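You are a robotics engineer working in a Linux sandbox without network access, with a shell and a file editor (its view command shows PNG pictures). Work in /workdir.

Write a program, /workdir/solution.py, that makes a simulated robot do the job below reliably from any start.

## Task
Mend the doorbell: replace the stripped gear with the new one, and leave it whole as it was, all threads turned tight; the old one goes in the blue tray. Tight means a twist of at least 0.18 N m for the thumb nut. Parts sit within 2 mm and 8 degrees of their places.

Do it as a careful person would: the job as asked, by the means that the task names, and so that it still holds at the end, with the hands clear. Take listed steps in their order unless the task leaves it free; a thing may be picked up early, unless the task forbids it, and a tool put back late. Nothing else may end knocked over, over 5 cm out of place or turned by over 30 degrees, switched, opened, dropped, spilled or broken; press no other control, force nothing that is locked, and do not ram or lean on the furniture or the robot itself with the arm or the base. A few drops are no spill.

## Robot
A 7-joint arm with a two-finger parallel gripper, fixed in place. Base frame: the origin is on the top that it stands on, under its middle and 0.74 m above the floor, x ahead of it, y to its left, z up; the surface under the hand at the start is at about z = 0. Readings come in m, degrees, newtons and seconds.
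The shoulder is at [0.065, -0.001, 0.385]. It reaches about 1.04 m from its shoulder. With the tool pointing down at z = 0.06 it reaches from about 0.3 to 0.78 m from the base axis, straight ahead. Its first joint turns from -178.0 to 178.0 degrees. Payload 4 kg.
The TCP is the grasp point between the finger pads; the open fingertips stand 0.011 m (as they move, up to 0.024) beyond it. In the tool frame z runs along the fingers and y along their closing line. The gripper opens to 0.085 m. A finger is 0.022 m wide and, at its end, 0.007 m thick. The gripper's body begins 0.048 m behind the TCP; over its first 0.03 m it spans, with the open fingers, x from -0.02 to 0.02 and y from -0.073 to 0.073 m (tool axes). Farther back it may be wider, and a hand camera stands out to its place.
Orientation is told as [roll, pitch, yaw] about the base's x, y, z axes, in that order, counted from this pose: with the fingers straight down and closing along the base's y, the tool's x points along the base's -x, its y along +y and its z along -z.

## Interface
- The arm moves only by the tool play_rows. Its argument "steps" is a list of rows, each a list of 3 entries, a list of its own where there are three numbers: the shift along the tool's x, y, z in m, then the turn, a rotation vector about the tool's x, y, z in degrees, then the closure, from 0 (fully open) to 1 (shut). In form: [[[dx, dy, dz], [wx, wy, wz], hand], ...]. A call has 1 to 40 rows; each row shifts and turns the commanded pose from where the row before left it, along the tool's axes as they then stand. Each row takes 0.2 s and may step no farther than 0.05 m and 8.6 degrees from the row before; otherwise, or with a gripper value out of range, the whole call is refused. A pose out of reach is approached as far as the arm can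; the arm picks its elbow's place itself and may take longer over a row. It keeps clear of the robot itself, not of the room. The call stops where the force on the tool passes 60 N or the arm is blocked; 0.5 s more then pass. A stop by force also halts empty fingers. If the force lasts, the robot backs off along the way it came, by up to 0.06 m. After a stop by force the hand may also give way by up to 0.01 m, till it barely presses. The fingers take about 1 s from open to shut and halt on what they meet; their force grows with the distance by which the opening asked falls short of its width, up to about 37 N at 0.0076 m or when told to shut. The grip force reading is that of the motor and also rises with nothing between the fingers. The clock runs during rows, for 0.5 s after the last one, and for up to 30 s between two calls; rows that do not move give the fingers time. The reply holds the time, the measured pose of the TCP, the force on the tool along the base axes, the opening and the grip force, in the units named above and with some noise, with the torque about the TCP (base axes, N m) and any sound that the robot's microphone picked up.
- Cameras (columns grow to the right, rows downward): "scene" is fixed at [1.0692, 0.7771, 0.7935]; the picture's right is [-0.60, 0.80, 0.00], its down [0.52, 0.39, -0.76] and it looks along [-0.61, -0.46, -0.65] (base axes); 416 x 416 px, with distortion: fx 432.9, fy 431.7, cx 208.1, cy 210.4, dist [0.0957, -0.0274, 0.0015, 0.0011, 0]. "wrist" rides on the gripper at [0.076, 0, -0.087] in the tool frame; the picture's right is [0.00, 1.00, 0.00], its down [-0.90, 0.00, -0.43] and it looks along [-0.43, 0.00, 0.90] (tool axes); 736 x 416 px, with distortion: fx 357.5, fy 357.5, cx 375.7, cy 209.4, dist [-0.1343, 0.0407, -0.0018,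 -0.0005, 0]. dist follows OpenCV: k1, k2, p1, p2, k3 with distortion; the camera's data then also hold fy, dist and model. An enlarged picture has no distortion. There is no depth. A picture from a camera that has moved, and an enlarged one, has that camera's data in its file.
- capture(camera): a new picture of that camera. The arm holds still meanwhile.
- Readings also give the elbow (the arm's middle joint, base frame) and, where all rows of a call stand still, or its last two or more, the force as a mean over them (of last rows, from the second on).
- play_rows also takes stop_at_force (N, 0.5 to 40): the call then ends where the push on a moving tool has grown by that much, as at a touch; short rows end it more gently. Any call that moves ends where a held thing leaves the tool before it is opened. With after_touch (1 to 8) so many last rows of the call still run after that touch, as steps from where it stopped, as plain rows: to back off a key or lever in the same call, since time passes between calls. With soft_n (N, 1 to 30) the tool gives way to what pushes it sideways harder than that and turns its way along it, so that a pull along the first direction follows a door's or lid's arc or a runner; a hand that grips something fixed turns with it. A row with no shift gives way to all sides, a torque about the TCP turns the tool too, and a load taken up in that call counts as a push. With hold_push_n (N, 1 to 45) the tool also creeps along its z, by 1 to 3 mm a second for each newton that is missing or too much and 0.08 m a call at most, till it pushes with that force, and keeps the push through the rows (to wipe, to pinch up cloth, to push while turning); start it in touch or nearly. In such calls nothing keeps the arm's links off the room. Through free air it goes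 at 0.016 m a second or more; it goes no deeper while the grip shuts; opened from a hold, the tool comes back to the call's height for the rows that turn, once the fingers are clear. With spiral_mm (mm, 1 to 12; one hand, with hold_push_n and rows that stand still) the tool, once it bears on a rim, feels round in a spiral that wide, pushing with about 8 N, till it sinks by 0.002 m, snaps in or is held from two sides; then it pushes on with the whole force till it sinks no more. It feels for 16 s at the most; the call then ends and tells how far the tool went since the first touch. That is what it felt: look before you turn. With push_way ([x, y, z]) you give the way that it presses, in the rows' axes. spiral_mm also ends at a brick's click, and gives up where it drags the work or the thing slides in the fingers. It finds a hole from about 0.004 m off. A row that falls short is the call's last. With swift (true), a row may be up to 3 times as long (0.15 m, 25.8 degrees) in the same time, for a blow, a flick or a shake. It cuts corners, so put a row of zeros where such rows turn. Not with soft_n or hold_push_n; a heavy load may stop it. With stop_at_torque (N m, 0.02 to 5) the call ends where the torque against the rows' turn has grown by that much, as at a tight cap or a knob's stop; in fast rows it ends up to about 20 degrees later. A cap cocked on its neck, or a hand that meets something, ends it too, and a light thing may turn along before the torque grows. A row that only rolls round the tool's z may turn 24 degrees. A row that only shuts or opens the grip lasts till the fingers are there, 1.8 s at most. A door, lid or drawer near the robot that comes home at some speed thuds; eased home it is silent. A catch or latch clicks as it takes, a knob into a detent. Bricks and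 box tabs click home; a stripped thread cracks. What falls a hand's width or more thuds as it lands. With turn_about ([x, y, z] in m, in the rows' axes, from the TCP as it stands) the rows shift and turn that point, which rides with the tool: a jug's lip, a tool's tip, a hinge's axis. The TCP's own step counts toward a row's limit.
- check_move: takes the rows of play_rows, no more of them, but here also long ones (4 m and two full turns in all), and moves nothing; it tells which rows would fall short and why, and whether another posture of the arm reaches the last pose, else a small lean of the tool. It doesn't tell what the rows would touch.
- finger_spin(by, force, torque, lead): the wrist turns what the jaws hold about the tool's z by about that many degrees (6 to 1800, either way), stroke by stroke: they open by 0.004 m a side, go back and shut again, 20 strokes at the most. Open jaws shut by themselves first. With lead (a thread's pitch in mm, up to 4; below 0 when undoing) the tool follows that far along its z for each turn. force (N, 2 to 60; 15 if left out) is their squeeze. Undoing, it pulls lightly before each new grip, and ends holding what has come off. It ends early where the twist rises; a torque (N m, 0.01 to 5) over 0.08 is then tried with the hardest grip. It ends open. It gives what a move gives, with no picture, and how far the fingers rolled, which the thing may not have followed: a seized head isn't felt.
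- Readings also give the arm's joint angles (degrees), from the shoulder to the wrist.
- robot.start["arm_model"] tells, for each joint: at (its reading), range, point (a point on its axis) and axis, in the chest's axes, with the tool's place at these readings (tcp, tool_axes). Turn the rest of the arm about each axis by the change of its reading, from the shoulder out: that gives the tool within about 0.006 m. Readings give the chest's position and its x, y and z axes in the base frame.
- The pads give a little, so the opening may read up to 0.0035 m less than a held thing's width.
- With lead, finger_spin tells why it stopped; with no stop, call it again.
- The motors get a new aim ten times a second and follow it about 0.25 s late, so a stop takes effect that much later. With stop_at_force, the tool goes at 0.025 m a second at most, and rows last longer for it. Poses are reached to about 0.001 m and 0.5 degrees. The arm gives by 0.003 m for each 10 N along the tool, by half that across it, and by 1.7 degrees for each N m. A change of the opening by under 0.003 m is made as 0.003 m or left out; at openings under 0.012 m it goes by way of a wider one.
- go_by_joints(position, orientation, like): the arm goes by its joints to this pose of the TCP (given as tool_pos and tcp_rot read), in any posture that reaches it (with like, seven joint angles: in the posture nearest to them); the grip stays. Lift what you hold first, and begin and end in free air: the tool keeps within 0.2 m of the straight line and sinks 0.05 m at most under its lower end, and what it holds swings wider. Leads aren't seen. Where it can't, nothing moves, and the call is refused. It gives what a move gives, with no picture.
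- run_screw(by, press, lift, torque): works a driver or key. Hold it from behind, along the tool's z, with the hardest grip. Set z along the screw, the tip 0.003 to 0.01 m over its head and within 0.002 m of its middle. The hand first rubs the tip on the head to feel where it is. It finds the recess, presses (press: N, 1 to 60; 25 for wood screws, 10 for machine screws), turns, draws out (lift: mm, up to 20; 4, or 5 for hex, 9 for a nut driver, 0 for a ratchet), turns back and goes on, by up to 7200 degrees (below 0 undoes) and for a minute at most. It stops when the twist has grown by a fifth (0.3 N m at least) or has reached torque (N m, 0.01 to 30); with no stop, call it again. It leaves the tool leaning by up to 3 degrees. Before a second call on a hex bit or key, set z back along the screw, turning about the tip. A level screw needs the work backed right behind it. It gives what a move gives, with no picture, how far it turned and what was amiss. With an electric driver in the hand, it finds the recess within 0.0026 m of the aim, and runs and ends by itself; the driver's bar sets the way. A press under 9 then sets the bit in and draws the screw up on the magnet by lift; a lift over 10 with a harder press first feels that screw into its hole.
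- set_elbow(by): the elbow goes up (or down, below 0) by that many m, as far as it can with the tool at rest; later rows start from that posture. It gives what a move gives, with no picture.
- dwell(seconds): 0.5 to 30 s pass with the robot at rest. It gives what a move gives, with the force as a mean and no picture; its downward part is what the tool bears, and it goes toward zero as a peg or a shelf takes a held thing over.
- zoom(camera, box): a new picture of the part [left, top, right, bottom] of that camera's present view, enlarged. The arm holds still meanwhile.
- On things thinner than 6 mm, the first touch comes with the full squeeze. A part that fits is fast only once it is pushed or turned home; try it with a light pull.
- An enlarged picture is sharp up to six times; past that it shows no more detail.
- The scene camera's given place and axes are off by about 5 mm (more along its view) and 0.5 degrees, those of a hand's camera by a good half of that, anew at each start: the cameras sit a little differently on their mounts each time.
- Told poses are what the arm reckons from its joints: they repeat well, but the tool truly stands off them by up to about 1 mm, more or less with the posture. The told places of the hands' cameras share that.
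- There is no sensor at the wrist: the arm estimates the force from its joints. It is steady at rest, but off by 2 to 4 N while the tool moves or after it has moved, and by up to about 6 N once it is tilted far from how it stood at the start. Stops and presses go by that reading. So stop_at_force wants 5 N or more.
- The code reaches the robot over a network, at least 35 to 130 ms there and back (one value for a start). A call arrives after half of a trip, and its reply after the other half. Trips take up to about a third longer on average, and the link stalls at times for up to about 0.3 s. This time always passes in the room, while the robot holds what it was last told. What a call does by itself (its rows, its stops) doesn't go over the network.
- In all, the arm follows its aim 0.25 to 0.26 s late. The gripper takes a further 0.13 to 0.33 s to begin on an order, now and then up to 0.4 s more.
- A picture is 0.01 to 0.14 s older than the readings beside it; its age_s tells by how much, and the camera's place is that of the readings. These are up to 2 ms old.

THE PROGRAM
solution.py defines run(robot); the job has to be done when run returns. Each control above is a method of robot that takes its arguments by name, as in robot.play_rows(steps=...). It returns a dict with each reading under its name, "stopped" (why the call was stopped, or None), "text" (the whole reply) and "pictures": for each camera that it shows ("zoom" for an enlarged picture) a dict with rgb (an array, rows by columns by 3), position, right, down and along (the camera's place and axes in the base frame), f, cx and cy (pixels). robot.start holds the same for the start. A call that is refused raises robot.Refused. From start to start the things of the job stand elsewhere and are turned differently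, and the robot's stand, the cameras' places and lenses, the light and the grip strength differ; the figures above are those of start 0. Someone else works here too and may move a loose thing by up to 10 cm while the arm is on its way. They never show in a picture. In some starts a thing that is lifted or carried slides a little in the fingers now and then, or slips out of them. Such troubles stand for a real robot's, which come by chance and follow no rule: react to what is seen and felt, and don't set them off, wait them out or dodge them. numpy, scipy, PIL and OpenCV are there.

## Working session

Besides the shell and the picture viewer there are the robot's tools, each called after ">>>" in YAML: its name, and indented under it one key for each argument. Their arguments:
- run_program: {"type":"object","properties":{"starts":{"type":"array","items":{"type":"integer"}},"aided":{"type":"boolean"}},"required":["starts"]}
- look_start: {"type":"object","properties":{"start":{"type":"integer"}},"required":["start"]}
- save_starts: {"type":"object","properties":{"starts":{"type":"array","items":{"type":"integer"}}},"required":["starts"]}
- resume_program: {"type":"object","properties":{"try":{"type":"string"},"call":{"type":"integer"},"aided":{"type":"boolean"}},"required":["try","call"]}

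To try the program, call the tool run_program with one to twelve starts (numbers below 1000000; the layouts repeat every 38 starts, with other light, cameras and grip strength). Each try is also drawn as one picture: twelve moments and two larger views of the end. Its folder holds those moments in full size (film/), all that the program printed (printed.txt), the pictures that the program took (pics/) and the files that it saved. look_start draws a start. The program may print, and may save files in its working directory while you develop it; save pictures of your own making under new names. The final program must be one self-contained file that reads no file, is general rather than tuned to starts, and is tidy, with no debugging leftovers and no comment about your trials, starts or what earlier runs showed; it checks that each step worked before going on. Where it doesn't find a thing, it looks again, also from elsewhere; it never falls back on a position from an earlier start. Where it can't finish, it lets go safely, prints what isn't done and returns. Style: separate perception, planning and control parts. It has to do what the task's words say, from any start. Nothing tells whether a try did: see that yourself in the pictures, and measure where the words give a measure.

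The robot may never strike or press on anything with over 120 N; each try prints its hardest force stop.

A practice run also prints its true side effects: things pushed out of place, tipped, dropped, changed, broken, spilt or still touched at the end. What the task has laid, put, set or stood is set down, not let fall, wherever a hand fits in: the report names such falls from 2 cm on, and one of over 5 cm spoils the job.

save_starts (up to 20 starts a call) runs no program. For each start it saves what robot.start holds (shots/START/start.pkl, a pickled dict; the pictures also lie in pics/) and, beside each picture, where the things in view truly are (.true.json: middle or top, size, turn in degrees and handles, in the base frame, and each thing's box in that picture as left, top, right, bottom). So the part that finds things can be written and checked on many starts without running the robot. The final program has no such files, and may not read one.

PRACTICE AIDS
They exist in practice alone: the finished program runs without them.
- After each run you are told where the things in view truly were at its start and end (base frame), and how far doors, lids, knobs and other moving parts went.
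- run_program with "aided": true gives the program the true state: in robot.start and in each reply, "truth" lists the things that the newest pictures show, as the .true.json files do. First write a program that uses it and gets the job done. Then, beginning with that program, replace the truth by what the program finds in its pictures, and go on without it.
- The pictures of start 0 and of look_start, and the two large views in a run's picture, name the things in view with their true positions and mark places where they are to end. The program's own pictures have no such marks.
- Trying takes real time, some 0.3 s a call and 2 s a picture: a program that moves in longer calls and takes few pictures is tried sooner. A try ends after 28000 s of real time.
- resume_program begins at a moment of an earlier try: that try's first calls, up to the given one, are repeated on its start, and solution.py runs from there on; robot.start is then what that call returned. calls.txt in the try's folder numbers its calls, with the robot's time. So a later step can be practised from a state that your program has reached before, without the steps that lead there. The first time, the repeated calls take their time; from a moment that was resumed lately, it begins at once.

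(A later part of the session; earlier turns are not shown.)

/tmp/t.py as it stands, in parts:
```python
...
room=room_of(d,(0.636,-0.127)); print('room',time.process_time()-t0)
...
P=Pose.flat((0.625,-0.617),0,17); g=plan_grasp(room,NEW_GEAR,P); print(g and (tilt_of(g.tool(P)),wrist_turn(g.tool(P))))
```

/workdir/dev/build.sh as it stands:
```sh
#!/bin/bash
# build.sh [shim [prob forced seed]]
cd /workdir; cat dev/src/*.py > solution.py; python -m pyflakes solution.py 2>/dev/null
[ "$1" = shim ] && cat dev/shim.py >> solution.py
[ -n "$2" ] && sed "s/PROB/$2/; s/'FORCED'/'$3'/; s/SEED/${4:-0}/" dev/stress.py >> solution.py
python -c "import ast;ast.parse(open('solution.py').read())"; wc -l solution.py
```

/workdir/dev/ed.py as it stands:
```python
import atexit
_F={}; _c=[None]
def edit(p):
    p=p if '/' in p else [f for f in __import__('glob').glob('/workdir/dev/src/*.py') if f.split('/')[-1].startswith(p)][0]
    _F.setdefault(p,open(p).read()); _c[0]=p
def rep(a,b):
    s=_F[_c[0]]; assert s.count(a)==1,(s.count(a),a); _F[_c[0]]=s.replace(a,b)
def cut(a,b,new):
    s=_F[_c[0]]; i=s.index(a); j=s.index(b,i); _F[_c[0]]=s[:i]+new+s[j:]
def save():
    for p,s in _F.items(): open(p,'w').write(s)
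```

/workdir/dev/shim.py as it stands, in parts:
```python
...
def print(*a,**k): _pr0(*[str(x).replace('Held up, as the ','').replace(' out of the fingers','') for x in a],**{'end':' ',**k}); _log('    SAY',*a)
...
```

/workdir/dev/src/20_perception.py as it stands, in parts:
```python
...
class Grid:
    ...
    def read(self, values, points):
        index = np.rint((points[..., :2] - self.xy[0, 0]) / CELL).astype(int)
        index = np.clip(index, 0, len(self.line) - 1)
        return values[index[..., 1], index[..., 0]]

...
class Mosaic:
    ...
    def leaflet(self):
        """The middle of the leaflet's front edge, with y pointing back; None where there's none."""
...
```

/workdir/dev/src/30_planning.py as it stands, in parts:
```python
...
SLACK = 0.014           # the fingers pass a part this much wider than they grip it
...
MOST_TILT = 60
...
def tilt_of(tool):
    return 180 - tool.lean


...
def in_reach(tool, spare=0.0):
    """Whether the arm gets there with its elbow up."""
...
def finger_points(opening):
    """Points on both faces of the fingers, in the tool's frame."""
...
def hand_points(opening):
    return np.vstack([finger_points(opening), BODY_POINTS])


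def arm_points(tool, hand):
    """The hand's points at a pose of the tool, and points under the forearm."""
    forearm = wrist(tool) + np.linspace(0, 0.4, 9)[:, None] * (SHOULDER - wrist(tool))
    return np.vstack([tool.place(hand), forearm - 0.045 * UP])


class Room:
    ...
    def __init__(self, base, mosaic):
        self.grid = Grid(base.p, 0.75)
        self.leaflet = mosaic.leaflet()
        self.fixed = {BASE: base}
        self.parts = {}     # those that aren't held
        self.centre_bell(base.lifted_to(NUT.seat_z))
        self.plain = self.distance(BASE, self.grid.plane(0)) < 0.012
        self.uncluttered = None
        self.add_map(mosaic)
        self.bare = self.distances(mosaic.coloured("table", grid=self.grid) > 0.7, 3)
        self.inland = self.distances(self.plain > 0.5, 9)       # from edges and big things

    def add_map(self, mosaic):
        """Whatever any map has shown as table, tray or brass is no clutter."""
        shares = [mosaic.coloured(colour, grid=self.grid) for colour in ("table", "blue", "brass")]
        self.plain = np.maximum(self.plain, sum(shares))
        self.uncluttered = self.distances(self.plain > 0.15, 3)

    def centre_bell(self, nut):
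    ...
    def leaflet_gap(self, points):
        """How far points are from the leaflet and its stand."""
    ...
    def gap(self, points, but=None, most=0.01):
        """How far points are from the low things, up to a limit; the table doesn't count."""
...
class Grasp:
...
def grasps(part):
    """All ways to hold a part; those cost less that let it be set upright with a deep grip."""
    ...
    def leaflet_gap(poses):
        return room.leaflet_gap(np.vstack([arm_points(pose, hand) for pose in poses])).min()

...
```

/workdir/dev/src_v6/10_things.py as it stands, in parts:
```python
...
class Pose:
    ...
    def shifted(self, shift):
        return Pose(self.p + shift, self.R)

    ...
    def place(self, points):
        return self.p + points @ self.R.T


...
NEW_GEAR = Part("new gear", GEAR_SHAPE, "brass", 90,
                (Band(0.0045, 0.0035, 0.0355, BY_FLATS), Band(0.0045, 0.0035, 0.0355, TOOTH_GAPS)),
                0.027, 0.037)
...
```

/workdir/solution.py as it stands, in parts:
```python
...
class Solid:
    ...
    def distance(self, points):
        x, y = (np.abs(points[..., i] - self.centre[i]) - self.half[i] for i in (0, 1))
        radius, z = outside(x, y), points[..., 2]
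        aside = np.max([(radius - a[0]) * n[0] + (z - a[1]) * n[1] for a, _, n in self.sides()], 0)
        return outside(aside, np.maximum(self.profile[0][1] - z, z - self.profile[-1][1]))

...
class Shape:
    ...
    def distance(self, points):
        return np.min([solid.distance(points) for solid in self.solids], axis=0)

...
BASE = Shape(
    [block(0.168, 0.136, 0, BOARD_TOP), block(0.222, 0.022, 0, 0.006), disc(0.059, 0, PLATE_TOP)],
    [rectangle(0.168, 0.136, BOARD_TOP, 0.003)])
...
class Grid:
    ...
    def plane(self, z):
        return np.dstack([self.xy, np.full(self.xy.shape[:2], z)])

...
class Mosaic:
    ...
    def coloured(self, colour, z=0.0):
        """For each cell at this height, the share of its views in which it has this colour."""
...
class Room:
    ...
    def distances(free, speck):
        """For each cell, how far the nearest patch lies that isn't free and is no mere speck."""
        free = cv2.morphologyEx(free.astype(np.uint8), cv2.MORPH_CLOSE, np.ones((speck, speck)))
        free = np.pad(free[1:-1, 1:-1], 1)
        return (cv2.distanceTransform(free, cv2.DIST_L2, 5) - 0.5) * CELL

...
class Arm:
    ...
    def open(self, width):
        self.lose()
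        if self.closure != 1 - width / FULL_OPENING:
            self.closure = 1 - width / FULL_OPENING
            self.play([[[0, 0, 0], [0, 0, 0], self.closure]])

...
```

```bash
cd /workdir && cat dev/src/50_job.py
```

```text
# ---------------------------------------------------------------------------------------------
# The job
# ---------------------------------------------------------------------------------------------

TIGHT = 0.25        # N m, with a margin over what is asked
STROKE = 250        # of the wrist, in turning the nut
NUT_BAND = NUT.bands[0]
NUT_GRIP_Z = NUT_BAND.z - NUT_BAND.depth + TIP      # of the TCP over the nut's foot
NUT_OPENING = NUT_BAND.width + SLACK
THREAD_END = NUT.seat_z + PITCH * THREAD_TURN / 360
NUDGES = ((0, 0, 0), (0, 0, 0), (0.001, 0, 2), (-0.001, 0, -2), (0, 0.001, -4), (0, -0.001, 4))


def is_at(seen, seat):
    """Whether a part that was looked for lies on its seat, as far as one view can tell."""
    return (seen is not None and apart(seen.p, seat.p) < 0.0025
            and abs(seen.p[2] - seat.p[2]) < 0.003)


class Job:
    """Joins perception, planning and control into the steps of the job."""

    def __init__(self, robot):
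        self.robot = robot
        self.arm = Arm(robot)
        self.camera = Camera(self.arm)
        self.room = None
        self.wood = None        # the hues of the table
        self.seats = {}         # for each part's shape, its pose on the bell
        self.grips = {}         # and the grip at which it was taken from there

    # Getting about

    def hand(self):
        """Points on the hand and on what it holds, in the tool's frame."""
        load = [self.arm.hold.place(self.arm.held.shape.hull)] if self.arm.held else []
        return np.vstack([hand_points(self.arm.width), *load])

    def route_to(self, goal):
        return plan_route(self.room, self.arm.aim, goal, self.hand(), self.arm.held is not None)

    def travel(self, goal):
        if self.room is None:
            return self.arm.move(self.arm.aim.lifted_to(max(HIGH, self.arm.aim.p[2])), goal)
        if self.arm.wound:
            aloft = righted(self.arm.aim.lifted_to(HIGH + 0.09))
            self.arm.move(*self.route_to(aloft))
            self.arm.unwind(aloft.p)
        self.arm.move(*self.route_to(goal))

    def way_out(self, tool):
        return UP if self.arm.held else -tool.R[:, 2]

    def over(self, tool):
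        """The pose on the way out from this one at which the hand is free to move about."""
        way = self.way_out(tool)
        return tool.shifted(way * max(0.03, self.room.headroom(tool.place(self.hand())) / way[2]))

    def rise(self):
        self.arm.move(self.over(self.arm.aim))

    def stances(self, place, lowest, turns):
        """Takes the hand round over a place, higher up where the leaflet is in the way."""
        side = 1 if wrist_turn(self.arm.aim) > 0 else -1
        for angle in turns:
            for z in np.linspace(lowest, HIGH, 7):
                near = nearest_in_reach(place, z)
                tool = tool_pose(near, z, outward(near) + side * angle)
                if z == HIGH or self.room.leaflet_gap(arm_points(tool, self.hand())).min() > 0.025:
                    break
            self.travel(tool)
            yield

    def look_round(self, place, z=HIGH, turns=(144, 72, 0, -72, -144)):
        if not self.arm.held:
            self.arm.open(FULL_OPENING)
        return [self.camera.wide() for _ in self.stances(place, z, turns)]

    def search(self, place):
        """Maps of the table: first round a place, then from over the bell and all about it."""
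        yield Mosaic(self.look_round(place, 0.17), self.wood, place, 0.3)
        bell = self.room.bell
        for centre in [bell] + [bell + 0.2 * heading(outward(bell) + a) for a in (90, -90, 180)]:
            yield Mosaic(self.look_round(centre), self.wood, centre, 0.45)

    # Learning where things are

    def wide_views(self):
        """Views in which to look for the bell: the fixed camera's, and the hand's from all over."""
        yield View(self.robot.start["pictures"]["scene"])
        for angle in (0, 40, -40, 80, -80):
            yield from self.look_round(0.55 * heading(angle), turns=(60, -60))
            yield View(self.robot.capture(camera="scene")["pictures"]["scene"])

    def find_bell(self):
        """The bell's place, and views from over it."""
        for view in self.wide_views():
            for place in spot_bell(view):
                views = self.look_round(place)
                seen = [p for near in views for p in spot_bell(near) if apart(p, place) < 0.08]
                if len(seen) >= 3:
                    return np.median(seen, axis=0), views
        raise Failure("the doorbell wasn't found")

    def measure_nut(self, place):
        """Looks at the nut from three sides, which gives the bell's axis and the camera's mount."""
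        guess = Pose.flat(place, NUT.seat_z)
        for z in (0.145, 0.155, 0.15):
            views = [self.camera.close(NUT.middle(guess), 0.032)
                     for _ in self.stances(place, z, (STROKE / 2, 0, -STROKE / 2))]
            poses, scores = zip(*(fit(view, NUT.shape, guess, 0.014, 15, 0.01) for view in views))
            axis, mount, misfit = solve_mount(views, poses, NUT.seat_z)
            if min(scores) > SURE and misfit < 0.0015:
                self.camera.mount = mount
                return Pose.flat(axis, NUT.seat_z, poses[0].yaw)
        raise Failure("the thumb nut wasn't made out")

    def note_tray(self, mosaic, least=0.75):
        """Takes the tray's pose from a map, and tells whether that shows it well enough."""
        tray, score = mosaic.tray()
        if score > least:
            self.room.fixed[TRAY] = tray
        return score > least

    def find_tray(self, mosaics):
        if not any(self.note_tray(mosaic, 0.5) for mosaic in mosaics):
            raise Failure("the blue tray wasn't found")
        return self.room.fixed[TRAY]

    def survey(self):
        """Finds the bell, the tray and the leaflet, and maps the table round them."""
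        bell, views = self.find_bell()
        self.wood = np.median([table_hues(view, bell) for view in views], axis=0)
        overview = Mosaic(views, self.wood, bell, 0.45)
        self.room = Room(Pose.flat(bell, 0, base_yaw(views, bell)), overview)
        self.find_tray(itertools.chain([overview], self.search(bell)))
        nut = self.measure_nut(bell)
        self.room.centre_bell(nut)
        self.seats[NUT.shape] = nut.lifted_to(THREAD_END)

    def inspect(self, part, point):
        """Looks from three sides for a part that lies in any way near a point."""
        views = [self.camera.close(point + 0.01 * UP, part.shape.radius + 0.02)
                 for _ in self.stances(point, 0.15, (120, 0, -120))]
        views = [view for view in views if view.shows(point)]
        if len(views) < 2:
            return None
        pose, score = locate(views, part, point)
        return self.room.at_rest(part, pose) if score > FAIRLY_SURE else None

    def guesses(self, part):
        """Where a part may lie: first where it was last seen, then wherever a search finds it."""
        last = self.room.parts.pop(part, None)
        yield last
        for mosaic in self.search((last or self.arm.parted or self.arm.aim).p):
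            self.note_tray(mosaic)
            self.room.add_map(mosaic)
            for point in self.room.hiding_places(part, mosaic):
                yield self.inspect(part, point)

    def sight(self, part, guess, shift, spin, rise=0.0):
        """A close look at a part: its pose, or None where it isn't near the guess."""
        view = self.camera.close(part.middle(guess), part.radius + shift + 0.005)
        pose, score = fit(view, part.shape, guess, shift, min(spin, part.symmetry / 2), rise)
        return pose if score > SURE else None

    def first_sight(self, part):
        """The pose of the part that is now the topmost on the bell, level or knocked askew."""
        bell, yaw = self.room.bell, self.room.fixed[BASE].yaw
        for angle in (0, 60, -60):
            self.travel(self.over(tool_pose(bell, part.seat_z + TIP, outward(bell) + angle)))
            self.arm.open(part.bands[0].width + SLACK)
            if part is OLD_GEAR:
                view = self.camera.close(at(bell, part.seat_z), GEAR_DISTANCE + 0.024)
                guesses = [Pose.flat(bell + GEAR_DISTANCE * heading(side), part.seat_z, side)
                           for side in yaw + np.arange(0, 360, 90)]
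                pose, score = best(fit(view, part.shape, guess, 0.005, 10) for guess in guesses)
                pose = pose if score > SURE else None
            else:
                pose = self.sight(part, Pose.flat(bell, part.seat_z, yaw), 0.003, 180)
            if pose:
                return pose
        pose = self.inspect(part, at(bell, part.seat_z))
        if pose is None:
            raise Failure(f"the {part.name} wasn't made out on the bell")
        return pose

    def find(self, part, shunned=()):
        """Brings the open hand over a part; gives the part's pose and how to grasp it."""
        for guess in filter(None, self.guesses(part)):
            grasp = plan_grasp(self.room, part, guess, self.grips.get(part.shape), shunned)
            if grasp is None:
                self.make_room(part, guess)
                continue
            self.room.parts[part] = guess
            self.travel(self.over(grasp.tool(guess)))
            self.arm.open(grasp.width + SLACK)
            doubtful = abs(self.room.hover(part, guess)) > 0.001
            pose = self.sight(part, guess, 0.006, 9, 0.012 * doubtful)
            if pose:
                self.room.parts[part] = self.room.at_rest(part, pose)
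                return self.room.parts[part], grasp
            del self.room.parts[part]
        raise Failure(f"the {part.name} wasn't found within reach")

    def check_hold(self):
        """Looks at the held part, which may have slid or swung between the fingers."""
        part, tool, guess = self.arm.held, self.arm.pose, self.arm.carried
        view = self.camera.close(part.middle(guess), part.radius + 0.01)
        spin = min(14, part.symmetry / 2)
        pose, score = fit(view, part.shape, guess, 0.006, spin, 0.008, 12, [tool.R[:, 1]])
        if score < SURE:
            return
        if between(pose.R[:, 2], guess.R[:, 2]) < 2.5:
            R = guess.R @ turn("z", (guess.inverse() @ pose).yaw)
            level = Pose(part.middle(pose) - R @ part.shape.middle, R)
            slid = abs(level.p[2] - guess.p[2]) > 0.001
            pose, _ = fit(view, part.shape, level if slid else level.lifted_to(guess.p[2]),
                          0.002, min(spin, 2), 0.002 * slid)
        self.arm.hold = tool.inverse() @ pose

    # Handling

    def let_go(self):
        if is_steep(self.arm.aim):  # the gong leans on a finger, and tips over as that is drawn out
            self.arm.open(FULL_OPENING)
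            self.arm.move(drawn_back(self.arm.aim))
        else:
            self.arm.open(min(FULL_OPENING, max(self.arm.width + SLACK, 0.03)))

    def pick(self, part, pose, grasp):
        """Comes down on a part, grips it and lifts it; tells whether that worked."""
        tool = grasp.tool(pose)
        way = tool.R[:, 2]
        self.arm.settle(tool.shifted(way * (way @ (self.arm.aim.p - tool.p))))
        if self.arm.feel(way, tool, 8) > 0.003:
            return False
        if self.room.skims(tool):   # only a corner takes the part, so it has to go all the way down
            self.arm.feel(-UP, tool, 6, 0.008)
            self.arm.move(self.arm.aim.lifted_to(self.arm.pose.p[2] + 0.001))
        if self.arm.shut(grasp.width):
            seen = self.sight(part, pose, 0.004, 14)
            if seen or not grasp.plain:
                if part is not NEW_GEAR and part.shape not in self.grips:
                    self.seats[part.shape] = part.seated(seen or pose)
                    self.grips[part.shape] = grasp.grip
                self.arm.take(part, self.arm.pose.inverse() @ seen if seen else grasp.hold)
                del self.room.parts[part]
                if self.arm.feel(UP, self.over(self.arm.aim), 12) < 0.006:
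                    return True
                self.arm.feel(-UP, tool, 8)
                self.room.parts[part] = pose
        self.arm.open(grasp.width + SLACK)
        return False

    def pick_up(self, part):
        """Picks a part up in whatever way it can, and tells whether that is fit to put it on."""
        if self.arm.held:
            self.park()
        shunned = []
        for _ in range(6):
            pose, grasp = self.find(part, shunned)
            if self.pick(part, pose, grasp):
                return grasp.plain and pose.lean < 1
            self.rise()
            shunned.append(grasp.tool(pose))
            if len(shunned) % 2 == 0:
                del self.room.parts[part]
        raise Failure(f"the {part.name} couldn't be picked up")

    def make_room(self, part, pose):
        """Shifts a part that keeps the fingers from this one, if there is such."""
        for other in self.room.neighbours(part, pose):
            if plan_grasp(self.room, other, self.room.parts[other]):
                self.room.parts[part] = pose
                self.pick_up(other)
                self.park()
                raise Mishap(f"the {other.name} was in the way")

    def fetch(self, part):
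        """Picks a part up squarely; where it lies badly, it is first shifted or stood upright."""
        if not any(self.pick_up(part) for _ in range(6)):
            raise Failure(f"the {part.name} couldn't be stood upright")

    def release(self, pose):
        """Lets go of the held part; gives its pose as it is then seen, if that is near this one."""
        part = self.arm.held
        self.let_go()
        self.room.parts[part] = pose
        self.rise()
        seen = self.sight(part, pose, 0.005, 10, 0.008)
        if seen:
            self.room.parts[part] = self.room.at_rest(part, seen)
        return seen

    def set_down(self, spot, facing):
        """Sets the held part on a spot, and tells whether it met the ground there."""
        part = self.arm.held
        self.travel(self.over(resting_tool(part, self.arm.hold, spot, facing)))
        self.check_hold()
        tool = resting_tool(part, self.arm.hold, spot, facing)
        self.arm.move(tool.lifted_to(self.arm.aim.p[2]))
        if not -0.007 < self.arm.feel(-UP, tool, 6, 0.009) < 0.005:
            self.rise()
            return False
        pose = self.arm.carried
        if not self.release(Pose.flat(part.middle(pose), spot[2], pose.yaw)) or pose.lean > 25:
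            del self.room.parts[part]
        return True

    def park(self):
        """Sets the held part down on a free spot of the table."""
        part, shunned = self.arm.held, []
        for _ in range(4):
            spot, facing = plan_spot(self.room, part, self.arm.hold, self.arm.width,
                                     self.arm.aim.yaw, shunned)
            if self.set_down(spot, facing):
                return
            shunned.append(spot)
        raise Failure(f"the {part.name} couldn't be set down")

    def slide_on(self, seat):
        """Lowers the held part to a seat; where it doesn't go on, it is laid aside again."""
        part = self.arm.held
        self.travel(self.over(self.arm.carrying(seat)))
        for x, y, yaw in NUDGES:
            self.check_hold()
            tool = self.arm.carrying(Pose.flat(seat.p[:2] + (x, y), seat.p[2], seat.yaw + yaw))
            above = tool.shifted((part.clear_z + 0.006 - seat.p[2]) * UP)
            self.arm.move(above.lifted_to(self.arm.aim.p[2]))
            self.arm.settle(above)
            if self.arm.feel(-UP, tool, 8, 0.004) < 0.002:
                return
            self.arm.feel(UP, above, 12)
        self.park()
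        raise Mishap(f"the {part.name} didn't go on")

    # The nut

    def nut_tool(self, turned, side):
        """The tool on the nut when that is turned so far from tight, at one end of a stroke."""
        z = NUT.seat_z + NUT_GRIP_Z + PITCH * np.clip(turned, 0, THREAD_TURN) / 360
        return tool_pose(self.room.bell, z, outward(self.room.bell) + side * STROKE / 2)

    def grip_nut(self, tool):
        self.arm.move(tool)
        if not self.arm.shut(NUT_BAND.width):
            raise Mishap("the thumb nut isn't between the fingers")

    def unscrew(self):
        """Turns the nut off stroke by stroke, and ends with it in the fingers."""
        tool = self.nut_tool(0, -1)
        self.travel(self.over(tool))
        self.arm.open(NUT_OPENING)
        self.arm.feel(-UP, tool, 8)
        for turned in range(STROKE, 2 * THREAD_TURN, STROKE):
            self.grip_nut(self.nut_tool(turned - STROKE, -1))
            self.arm.roll(-STROKE)
            tool = self.nut_tool(turned, 1)
            if turned > THREAD_TURN:
                self.arm.move(tool)
                if self.arm.feel(UP, tool.shifted(0.008 * UP), 7) < 0.002:
                    self.arm.take(NUT, tool_pose((0, 0), NUT_GRIP_Z, 15).inverse())
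                    self.grips[NUT.shape] = None
                    del self.room.parts[NUT]
                    return
                self.arm.move(tool)
            self.arm.open(NUT_OPENING)
            self.arm.roll(STROKE)
        raise Failure("the thumb nut didn't come off")

    def start_nut(self):
        """Sets the held nut on the end of the thread and gives it its first stroke."""
        bell, yaw = self.room.bell, self.nut_tool(0, 1).yaw - self.arm.hold.inverse().yaw
        yaw += wrap(self.seats[NUT.shape].yaw - yaw, NUT.symmetry)
        self.slide_on(Pose.flat(bell, THREAD_END, yaw))
        pressed = self.arm.carried.p[2] - 0.001
        self.arm.move(*(self.arm.carrying(Pose.flat(bell, pressed - PITCH * a / 360, yaw - a))
                        for a in np.linspace(0, STROKE, 33)))
        self.room.parts[NUT] = self.arm.carried

    def run_down(self, turned):
        """Turns the nut home from so far out and on, and tells whether it then bears the twist."""
        self.arm.open(NUT_OPENING)
        self.arm.move(self.nut_tool(turned, -1))
        for left in range(turned, -120, -STROKE):
            self.arm.roll(-STROKE)
            self.grip_nut(self.nut_tool(left, 1))
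            self.arm.roll(STROKE)
            self.arm.open(NUT_OPENING)
        self.arm.move(self.nut_tool(0, 0))
        return self.arm.twist_home(TIGHT, PITCH)

    # The steps, each for one part

    def get_ready(self, part):
        """Finds a loose part, and brings it nearer where it can't be taken squarely."""
        _, grasp = self.find(part)
        if not grasp.plain:
            self.pick_up(part)
            self.park()

    def take_off(self, part):
        """Ends with the part in the fingers."""
        if part is NUT and part.shape not in self.grips:
            return self.unscrew()
        if part.shape not in self.seats:
            self.room.parts[part] = self.first_sight(part)
            self.seats[part.shape] = part.seated(self.room.parts[part])
            if part is OLD_GEAR:
                self.room.fixed[SPINDLE] = self.seats[part.shape].lifted_to(0)
        self.fetch(part)

    def lay_aside(self, part):
        self.take_off(part)
        self.park()
        if part not in self.room.parts:
            raise Mishap(f"the {part.name} doesn't lie where it was set down")

    def look_at_tray(self):
        """The tray's pose as seen from over it."""
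        tray = self.room.fixed[TRAY]
        for _ in range(4):
            self.travel(tool_pose(tray.p, 0.15, across(tray)))
            here = Mosaic([self.camera.wide()], self.wood, tray.p, 0.25)
            last, tray = tray, self.find_tray(itertools.chain([here], self.search(tray.p)))
            if apart(last.p, tray.p) < 0.02:
                return tray
        raise Failure("the blue tray doesn't stay in its place")

    def scrap(self, part):
        tray = self.look_at_tray()
        self.take_off(part)
        if self.set_down(at(tray.p, TRAY_FLOOR), across(tray)) and part in self.room.parts:
            place = self.look_at_tray().inverse().place(self.room.parts[part].p)
            if (np.abs(place[:2]) < np.array(TRAY_SIZE) / 2 - part.radius).all():
                return
        raise Mishap(f"the {part.name} doesn't lie in the tray")

    def put_on(self, part):
        """The part is turned so that the hand stands much as it did in taking it off."""
        self.fetch(part)
        seat = self.seats[part.shape]
        change = self.grips[part.shape] - self.arm.hold.inverse().yaw
        change -= wrap(change, part.symmetry or 180)
        seat = Pose.flat(seat.p, part.seat_z, seat.yaw + change)
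        self.slide_on(seat)
        pose = self.release(seat)
        if not is_at(pose, seat) or abs(wrap(pose.yaw - seat.yaw)) > 7:
            raise Mishap(f"the {part.name} doesn't sit right")

    def reseat(self, part):
        """Puts a part on again unless it is seen on its seat."""
        if self.is_off(part) or not is_at(self.find(part)[0], self.seats[part.shape]):
            self.put_on(part)

    def screw_on(self, part):
        self.fetch(part)
        self.start_nut()
        tight = any(self.run_down(turned) for turned in [THREAD_TURN - STROKE] + 7 * [0])
        self.arm.open(NUT_OPENING)
        self.rise()
        seat = Pose.flat(self.room.bell, part.seat_z)
        seated = is_at(self.sight(part, seat, 0.004, 15, 0.008), seat)
        if not (tight or seated):
            raise Mishap(f"the {part.name} didn't take the thread")
        if not seated:
            raise Failure(f"the {part.name} stands too high")
        if not tight:
            raise Failure(f"the {part.name} didn't come tight")

    def persist(self, step, part):
        """Does a step, and begins it anew after a mishap."""
        for again in range(6):
            try:
                if again:
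                    self.recover(step, part)
                return step(part)
            except Mishap as mishap:
                print(f"Held up, as {mishap}.")
        raise Failure(f"the {part.name} went amiss too often")

    def is_off(self, part):
        """Whether a part was taken from its seat and isn't known to be back on it."""
        shape = part.shape
        return shape in self.grips and not is_at(self.room.parts.get(part), self.seats[shape])

    def recover(self, step, part):
        """Frees the hand. A part that was lost over its seat is first looked for there."""
        if not self.arm.held:
            self.let_go()
            seat = self.seats.get(part.shape)
            if seat and apart(self.arm.pose.p, seat.p) < 0.01:
                self.room.parts.setdefault(part, seat)
        self.arm.feel(UP, self.over(upright(self.arm.aim)), 20)
        if (step, part) == (self.put_on, GONG):     # it may have knocked the striker askew
            self.lay_aside(GONG)
            self.persist(self.reseat, STRIKER)

    def withdraw(self):
        """Sets down what is held, and takes the open hand up and away."""
        if self.room is None:
            return
        if self.arm.held:
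            with contextlib.suppress(Failure):
                self.park()
        if self.arm.held:
            self.arm.feel(-UP, self.arm.aim.lifted_to(0), 6)
        self.let_go()
        self.arm.feel(UP, self.over(upright(self.arm.aim)), 20)
        self.arm.move(self.arm.aim.lifted_to(max(0.22, self.arm.aim.p[2])))


def run(robot):
    job = Job(robot)
    undone = [("find", job.get_ready, NEW_GEAR)]
    undone += [("take off", job.lay_aside, part) for part in (NUT, GONG, STRIKER, PINION)]
    undone += [("lay in the tray", job.scrap, OLD_GEAR)]
    undone += [("put on", job.put_on, part) for part in (NEW_GEAR, PINION, STRIKER, GONG)]
    undone += [("screw on", job.screw_on, NUT)]
    try:
        job.survey()
        for words, step, part in list(undone):
            try:
                job.persist(step, part)
                undone.remove((words, step, part))
            except Failure as failure:
                if part is not OLD_GEAR or not job.is_off(part):
                    raise
                print(f"Going on, though {failure}.")
    except (Failure, robot.Refused) as failure:
        print(f"Stopped, as {failure}.")
    with contextlib.suppress(Failure, robot.Refused):
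        job.withdraw()
    if undone:
        print("Not done:", "; ".join(f"{words} the {part.name}" for words, _, part in undone))
    else:
        print("The doorbell is mended.")
```

```bash
cd /workdir && cat /tmp/t.py; cat dev/t_steep.py | head -60; cat dev/ld.py; cat dev/near.sh; cat dev/chk.py
```

```text
__name__='x'
exec(open('/workdir/dev/t_steep.py').read())
d='runs/049_start227'; t0=time.process_time()
room=room_of(d,(0.636,-0.127)); print('room',time.process_time()-t0)
views=over(d); wood=np.median([table_hues(v,room.bell) for v in views],axis=0)
room.parts={GONG:Pose.flat((0.364,-0.092),0),NUT:Pose.flat((0.462,-0.144),0),STRIKER:Pose.flat((0.696,-0.275),0,-135),PINION:Pose.flat((0.598,0.045),0)}
fs=sorted(glob.glob(d+'/pics/*_wrist.png')); print([f[-13:-10] for f in fs])
ims=[np.dstack([room.bare>0,room.uncluttered>0,room.uncluttered>0])]
L=fs[-25:]
for k,(c,h) in enumerate([((0.598,-0.187),0.3),((0.636,-0.127),.45),((0.679,0.067),.45),((0.592,-0.323),.45),((0.44,-0.084),.45)]):
    m=Mosaic([View(pic(f),opening=0.085) for f in L[5*k:5*k+5]],wood,c,h); t0=time.process_time(); room.add_map(m)
    print(k,np.round(room.hiding_places(NEW_GEAR,m),3)[:,:2].tolist(),round(time.process_time()-t0,1))
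ims.append(np.dstack([room.bare>0,room.uncluttered>0,room.uncluttered>0]))
cv2.imwrite('dev/a.png',np.hstack(ims)[::-1].astype(np.uint8)*255)
P=Pose.flat((0.625,-0.617),0,17); g=plan_grasp(room,NEW_GEAR,P); print(g and (tilt_of(g.tool(P)),wrist_turn(g.tool(P))))
exec(open('/workdir/dev/ld.py').read())
import collections
def room_of(d,bell):
    views=over(d); bell=np.array(bell)
    wood=np.median([table_hues(v,bell) for v in views],axis=0)
    ov=Mosaic(views,wood,bell,0.45); room=Room(Pose.flat(bell,0,base_yaw(views,bell)),ov)
    room.fixed[TRAY]=ov.tray()[0]; del room.parts[GONG]; del room.parts[NUT]
    room.parts[STRIKER]=room.fixed[BASE].lifted_to(0.04)@Pose.flat((0,0),0,90)
    return room
if __name__=='__main__':
    room=room_of('runs/043_start174',(0.566,0.014)); room.parts[NUT]=Pose.flat((0.529,0.189),0)
    hold=[g for g in grasps(GONG) if g.width==0.005][0].hold
    cells=room.grid.plane(0.005)
    spare=np.minimum(room.bare,room.gap(cells,most=0.1)-0.012)-GONG.radius
    cost=room.grid.distance(room.bell)+4*np.maximum(0.03-spare,0)+2*np.maximum(0.13-room.inland,0)
    pl=room.grid.peaks(np.where(spare>0.004,2-cost,0),0,0.015,4000); print(len(pl))
    why=collections.Counter(); hand=hand_points(0.085); ok=[]
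    for i,place in enumerate(pl):
        for f in range(0,360,15):
            tool=resting_tool(GONG,hold,at(place,0),f)
            poses=[tool,tool.shifted(0.08*UP),upright(tool),drawn_back(tool)]
            r=None
            for k,p in enumerate(poses):
                if not in_reach(p,0.01): r=('reach',k)
                elif room.leaflet_gap(arm_points(p,hand)).min()<=0.03: r=('leaf',k)
                elif min(room.post_gap(p),*room.gap(p.place(hand)))<=0.008: r=('gap',k)
                if r: break
            why[r]+=1
            if not r: ok.append((i,np.round(place,2),f))
    print(why); print(ok[:20])
    im=np.dstack([spare>0.004,room.uncluttered>0,room.bare>0]).astype(np.uint8)*255; cv2.imwrite('dev/a.png',cv2.resize(im[::-1],None,fx=2,fy=2))
import glob,pickle,time,sys,json,os
for f in ('00_head','10_things','20_perception','30_planning')[:int(os.environ.get('N',4))]: exec(open(f'/workdir/dev/src/{f}.py').read())
def pic(path):
    j=json.load(open(path[:-4]+'.json')); j['rgb']=np.ascontiguousarray(cv2.imread(path)[:,:,::-1]); return j
def over(d):
    fs=sorted(glob.glob(d+'/pics/*_wrist.png'))[1:6]; return [View(pic(f),opening=0.085) for f in fs]
#!/bin/bash
for d in runs/$1_start*; do echo "${d: -7} slide $(grep -c 'slide_on/\(_feel/\)\?feel' $d/log.txt) twist $(grep -c twist_home $d/log.txt) unwind $(grep -c /unwind $d/log.txt) loc $(grep -c ' LOC ' $d/log.txt) none $(grep -c 'GRASP none' $d/log.txt) low $(grep ' FIT ' $d/log.txt | grep -v 'FIT gear' | grep -c 'score 0.0[0-8]') stops: $(grep STOP $d/log.txt | grep -v 'changed by as much\|twist_home' | sed 's/.*STOP //; s/stopped in row [0-9]*\( of [0-9]*\)\?//' | cut -c1-50 | sort | uniq -c | tr '\n' ';' | tr -s ' ')"; done
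import pickle,sys,glob,numpy as np
for d in sorted(glob.glob(f'/workdir/runs/{sys.argv[1]}_start*')):
    try: F,L=pickle.load(open(d+'/truth.pkl','rb'))
    except Exception as e: print(d,'no truth'); continue
    out=[]
    for n in L:
        if n in('leaflet','blue tray','stripped gear'):
            if n!='stripped gear': out.append(f"{n[:4]} {np.hypot(*(np.array(L[n]['centre'])-F[n]['centre'])[:2])*1e3:.0f}")
            continue
        ref=F['stripped gear'] if n=='new gear' and 'stripped gear' in F else F[n]
        out.append(f"{n.split()[-1]} {np.round((np.array(L[n]['centre'])-ref['centre'])*1e3).astype(int)} y{(L[n]['yaw']-ref['yaw']+180)%360-180:.0f} t{L[n]['tilt']:.0f}")
    print(d[-7:],'|'.join(out))
```

```bash
cd /workdir && cat >> /tmp/t.py <<'E'
import collections
print('leaflet',room.leaflet.p,room.leaflet.yaw, 'gap at gear',room.leaflet_gap(P.p[None]), 'uncl', room.grid.read(room.uncluttered,P.p[None]))
why=collections.Counter()
for g in grasps(NEW_GEAR):
    tool=g.tool(P)
    if not(tilt_of(tool)<MOST_TILT and abs(tool.R[2,1])<0.6): continue
    back=tool.shifted(-0.08*tool.R[:,2])
    if not(in_reach(tool) and in_reach(back)): why['reach']+=1; continue
    coming=arm_points(tool,hand_points(g.width+SLACK)); coming=np.vstack([coming,coming-0.03*tool.R[:,2]])
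    pts=np.vstack([coming,tool.place(finger_points(g.width))])
    if pts[:,2].min()<0.0005: why['low']+=1
    elif room.leaflet_gap(pts).min()<0.006: why['leaf']+=1
    elif room.gap(pts,NEW_GEAR).min()<0.0005: why['gap']+=1
    else: why['ok']+=1
print(why)
E
python /tmp/t.py | tail -4
```

```text
4 [[0.602, -0.459], [0.566, -0.504], [0.716, -0.258]] 0.7
None
leaflet [ 0.441 -0.286  0.   ] 152.0 gap at gear [0.1084041] uncl [0.0255]
Counter({'reach': 2033, 'low': 127, 'leaf': 24})
```

```bash
cd /workdir && python - <<'E'
exec(open('/workdir/dev/ed.py').read())
edit('30')
rep('''        self.plain = self.distance(BASE, self.grid.plane(0)) < 0.012
        self.uncluttered = None
        self.add_map(mosaic)
        self.bare = self.distances(mosaic.coloured("table", grid=self.grid) > 0.7, 3)
        self.inland = self.distances(self.plain > 0.5, 9)       # from edges and big things
''','''        self.known = self.distance(BASE, self.grid.plane(0)) < 0.012
        self.add_map(mosaic)
        self.bare = self.distances(mosaic.coloured("table", grid=self.grid) > 0.7, 3)
        self.inland = self.distances(self.known > 0.5, 9)       # from edges and big things
''')
rep('''        self.plain = np.maximum(self.plain, sum(shares))
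        self.uncluttered = self.distances(self.plain > 0.15, 3)
''','''        self.known = np.maximum(self.known, sum(shares))
        self.uncluttered = self.distances(self.known > 0.15, 3)
''')
save()
E
dev/build.sh; awk 'length>100' solution.py | head; dev/build.sh shim
```

```text
1878 solution.py
1932 solution.py
```

>>> run_program:
  starts: [230,231,232,233,234,235,236,237]
  aided: true

```text
start 230: the program ran to its end; ended at 651 s after 328 calls; force stops 0; side effects: none; picture: runs/050_start230/film.png
truly, at the start (base frame, m): new gear middle [0.696, 0.333, 0.004], turned -142.0 degrees; brass gong middle [0.59, 0.41, 0.059], turned -180.0 degrees; thumb nut middle [0.59, 0.41, 0.094], turned -180.0 degrees; scrap top [0.36, 0.39, 0.004], turned 176.0 degrees; leaflet middle [0.43, 0.073, 0.133], turned -168.0 degrees; blue tray middle [0.36, 0.39, 0.013], turned 176.0 degrees
truly, at the end (base frame, m): brass gong middle [0.59, 0.41, 0.059], turned 180.0 degrees; thumb nut middle [0.59, 0.41, 0.094], turned 30.0 degrees; stripped gear middle [0.36, 0.39, 0.008], turned -104.0 degrees; scrap top [0.36, 0.39, 0.004], turned 176.0 degrees; blue tray middle [0.36, 0.39, 0.013], turned 176.0 degrees; leaflet middle [0.43, 0.073, 0.133], turned -168.0 degrees
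The doorbell is mended.

start 231: the program ran to its end; ended at 636 s after 325 calls; force stops 0; side effects: none; picture: runs/050_start231/film.png
truly, at the start (base frame, m): new gear middle [0.772, -0.144, 0.004], turned -71.0 degrees; brass gong middle [0.636, -0.057, 0.059], turned 135.0 degrees; thumb nut middle [0.636, -0.057, 0.094], turned 135.0 degrees; scrap top [0.46, 0.092, 0.004], turned 131.0 degrees; blue tray middle [0.46, 0.092, 0.013], turned 131.0 degrees
truly, at the end (base frame, m): brass gong middle [0.636, -0.057, 0.059], turned 135.0 degrees; thumb nut middle [0.636, -0.057, 0.094], turned -17.0 degrees; stripped gear middle [0.459, 0.094, 0.008], turned -152.0 degrees; scrap top [0.46, 0.092, 0.004], turned 131.0 degrees; leaflet middle [0.413, -0.23, 0.133], turned 118.0 degrees; blue tray middle [0.46, 0.092, 0.013], turned 131.0 degrees
The doorbell is mended.

start 232: the program ran to its end; ended at 605 s after 314 calls; force stops 0; side effects: none; picture: runs/050_start232/film.png
truly, at the start (base frame, m): new gear middle [0.839, -0.266, 0.004], turned -79.0 degrees; brass gong middle [0.636, -0.057, 0.059], turned 135.0 degrees; thumb nut middle [0.636, -0.057, 0.094], turned 135.0 degrees; scrap top [0.46, 0.092, 0.004], turned 131.0 degrees; leaflet middle [0.391, -0.207, 0.133], turned 151.0 degrees; blue tray middle [0.46, 0.092, 0.013], turned 131.0 degrees
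truly, at the end (base frame, m): brass gong middle [0.636, -0.057, 0.059], turned 135.0 degrees; thumb nut middle [0.636, -0.057, 0.094], turned -44.0 degrees; stripped gear middle [0.46, 0.091, 0.008], turned -150.0 degrees; scrap top [0.46, 0.092, 0.004], turned 131.0 degrees; leaflet middle [0.391, -0.207, 0.133], turned 151.0 degrees; blue tray middle [0.46, 0.092, 0.013], turned 131.0 degrees
The doorbell is mended.

start 233: the program ran to its end; ended at 1210 s after 550 calls; force stops 0; side effects: none; picture: runs/050_start233/film.png
truly, at the start (base frame, m): new gear middle [0.761, -0.244, 0.004], turned -83.0 degrees; brass gong middle [0.636, -0.198, 0.059], turned 135.0 degrees; thumb nut middle [0.636, -0.198, 0.094], turned 135.0 degrees; scrap top [0.46, -0.05, 0.004], turned 131.0 degrees; maple block middle [0.298, 0.218, 0.01], turned -135.0 degrees; maple block middle [0.247, 0.269, 0.01], turned -134.0 degrees
truly, at the end (base frame, m): brass gong middle [0.637, -0.198, 0.059], turned 134.0 degrees; thumb nut middle [0.636, -0.198, 0.094], turned -47.0 degrees; stripped gear middle [0.46, -0.05, 0.008], turned -150.0 degrees; scrap top [0.46, -0.05, 0.004], turned 131.0 degrees; blue tray middle [0.46, -0.05, 0.013], turned 131.0 degrees; leaflet middle [0.45, -0.451, 0.133], turned 122.0 degrees
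striker slipped. striker slipped. new gear slipped. pinion slipped. The doorbell is mended.

start 234: the program ran to its end; ended at 588 s after 302 calls; force stops 0; side effects: none; picture: runs/050_start234/film.png
truly, at the start (base frame, m): new gear middle [0.655, -0.329, 0.004], turned 97.0 degrees; brass gong middle [0.636, -0.198, 0.059], turned 135.0 degrees; thumb nut middle [0.636, -0.198, 0.094], turned 135.0 degrees; scrap top [0.46, -0.049, 0.004], turned 131.0 degrees; blue tray middle [0.46, -0.049, 0.013], turned 131.0 degrees; maple block middle [0.298, 0.218, 0.01], turned -135.0 degrees; walnut strip middle [0.194, 0.103, 0.01], turned -134.0 degrees
truly, at the end (base frame, m): brass gong middle [0.637, -0.198, 0.059], turned 135.0 degrees; thumb nut middle [0.636, -0.198, 0.094], turned -46.0 degrees; stripped gear middle [0.461, -0.049, 0.008], turned -153.0 degrees; scrap top [0.46, -0.049, 0.004], turned 131.0 degrees; leaflet middle [0.436, -0.349, 0.133], turned 143.0 degrees; blue tray middle [0.46, -0.049, 0.013], turned 131.0 degrees
The doorbell is mended.

start 235: the program ran to its end; ended at 612 s after 318 calls; force stops 0; side effects: none; picture: runs/050_start235/film.png
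truly, at the start (base frame, m): new gear middle [0.769, -0.18, 0.004], turned -111.0 degrees; brass gong middle [0.566, -0.127, 0.059], turned 135.0 degrees; thumb nut middle [0.566, -0.127, 0.094], turned 135.0 degrees; scrap top [0.389, 0.021, 0.004], turned 131.0 degrees; blue tray middle [0.389, 0.021, 0.013], turned 131.0 degrees
truly, at the end (base frame, m): brass gong middle [0.566, -0.127, 0.059], turned 134.0 degrees; thumb nut middle [0.566, -0.127, 0.094], turned -17.0 degrees; stripped gear middle [0.39, 0.023, 0.008], turned -152.0 degrees; scrap top [0.389, 0.021, 0.004], turned 131.0 degrees; blue tray middle [0.389, 0.021, 0.013], turned 131.0 degrees; leaflet middle [0.263, -0.232, 0.133], turned 116.0 degrees
The doorbell is mended.

start 236: the program ran to its end; ended at 605 s after 315 calls; force stops 0; side effects: none; picture: runs/050_start236/film.png
truly, at the start (base frame, m): new gear middle [0.568, -0.271, 0.004], turned -94.0 degrees; brass gong middle [0.566, -0.127, 0.059], turned 135.0 degrees; thumb nut middle [0.566, -0.127, 0.094], turned 135.0 degrees; scrap top [0.389, 0.021, 0.004], turned 131.0 degrees; leaflet middle [0.359, -0.367, 0.133], turned 118.0 degrees
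truly, at the end (base frame, m): brass gong middle [0.566, -0.127, 0.059], turned 135.0 degrees; thumb nut middle [0.566, -0.127, 0.094], turned -18.0 degrees; stripped gear middle [0.389, 0.022, 0.008], turned -150.0 degrees; scrap top [0.389, 0.021, 0.004], turned 131.0 degrees; blue tray middle [0.389, 0.021, 0.013], turned 131.0 degrees; leaflet middle [0.359, -0.367, 0.133], turned 118.0 degrees
pinion slipped. The doorbell is mended.

start 237: the program ran to its end; ended at 569 s after 302 calls; force stops 0; side effects: none; picture: runs/050_start237/film.png
truly, at the start (base frame, m): new gear middle [0.546, -0.175, 0.004], turned -46.0 degrees; brass gong middle [0.53, -0.021, 0.059], turned 135.0 degrees; thumb nut middle [0.53, -0.021, 0.094], turned 135.0 degrees; scrap top [0.354, 0.127, 0.004], turned 131.0 degrees; leaflet middle [0.336, -0.222, 0.133], turned 143.0 degrees; blue tray middle [0.354, 0.127, 0.013], turned 131.0 degrees
truly, at the end (base frame, m): brass gong middle [0.531, -0.021, 0.059], turned 135.0 degrees; thumb nut middle [0.53, -0.021, 0.094], turned -44.0 degrees; stripped gear middle [0.355, 0.128, 0.008], turned -149.0 degrees; scrap top [0.354, 0.127, 0.004], turned 131.0 degrees; leaflet middle [0.336, -0.222, 0.133], turned 143.0 degrees; blue tray middle [0.354, 0.127, 0.013], turned 131.0 degrees
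The doorbell is mended.
```

```bash
cd /workdir && dev/near.sh 050; python dev/chk.py 050; rm -rf dev/src_v7; cp -r dev/src dev/src_v7; dev/build.sh; cp solution.py dev/final_b.py
```

```text
tart230 slide 5 twist 2 unwind 0 loc 1 none 0 low 0 stops: 
tart231 slide 5 twist 2 unwind 0 loc 1 none 0 low 0 stops: 
tart232 slide 5 twist 1 unwind 0 loc 1 none 0 low 0 stops: 
tart233 slide 5 twist 1 unwind 0 loc 11 none 0 low 2 stops:  4 : the held thing left the tool; the commanded pose;
tart234 slide 5 twist 1 unwind 0 loc 1 none 0 low 0 stops: 
tart235 slide 5 twist 1 unwind 0 loc 1 none 0 low 0 stops: 
tart236 slide 5 twist 1 unwind 0 loc 1 none 0 low 0 stops: 
tart237 slide 5 twist 1 unwind 0 loc 1 none 0 low 0 stops: 
tart230 gear [1 0 0] y0 t0|gong [0 0 0] y0 t0|nut [0 0 0] y-150 t0|leaf 0|blue 0|pinion [0 0 0] y0 t0|striker [0 1 0] y0 t0
tart231 gear [-1  0  0] y90 t0|gong [0 0 0] y0 t0|nut [0 0 0] y-152 t0|blue 0|leaf 0|pinion [1 0 0] y0 t0|striker [1 0 0] y0 t0
tart232 gear [-1  0  0] y0 t0|gong [0 0 0] y0 t0|nut [0 0 0] y-179 t0|leaf 0|blue 0|pinion [0 0 0] y0 t0|striker [0 1 0] y0 t0
tart233 gear [0 0 0] y-180 t0|gong [1 0 0] y-1 t0|nut [0 0 0] y178 t0|leaf 3|blue 0|pinion [0 0 0] y-90 t0|striker [0 1 0] y0 t0
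tart234 gear [0 0 0] y-180 t0|gong [1 0 0] y0 t0|nut [0 0 0] y179 t0|blue 0|leaf 0|pinion [0 0 0] y0 t0|striker [0 0 0] y0 t0|square [0 0 0] y0 t0
tart235 gear [0 0 0] y90 t0|gong [0 0 0] y-1 t0|nut [0 0 0] y-152 t0|blue 0|leaf 0|pinion [0 0 0] y0 t0|striker [-1  0  0] y0 t0
tart236 gear [0 0 0] y179 t0|gong [0 0 0] y0 t0|nut [0 0 0] y-153 t0|leaf 0|blue 0|pinion [0 0 0] y0 t0|striker [0 0 0] y0 t0
tart237 gear [0 0 0] y90 t0|gong [1 0 0] y0 t0|nut [0 0 0] y-179 t0|leaf 0|blue 0|pinion [0 0 0] y0 t0|striker [0 0 0] y0 t0
1878 solution.py
```

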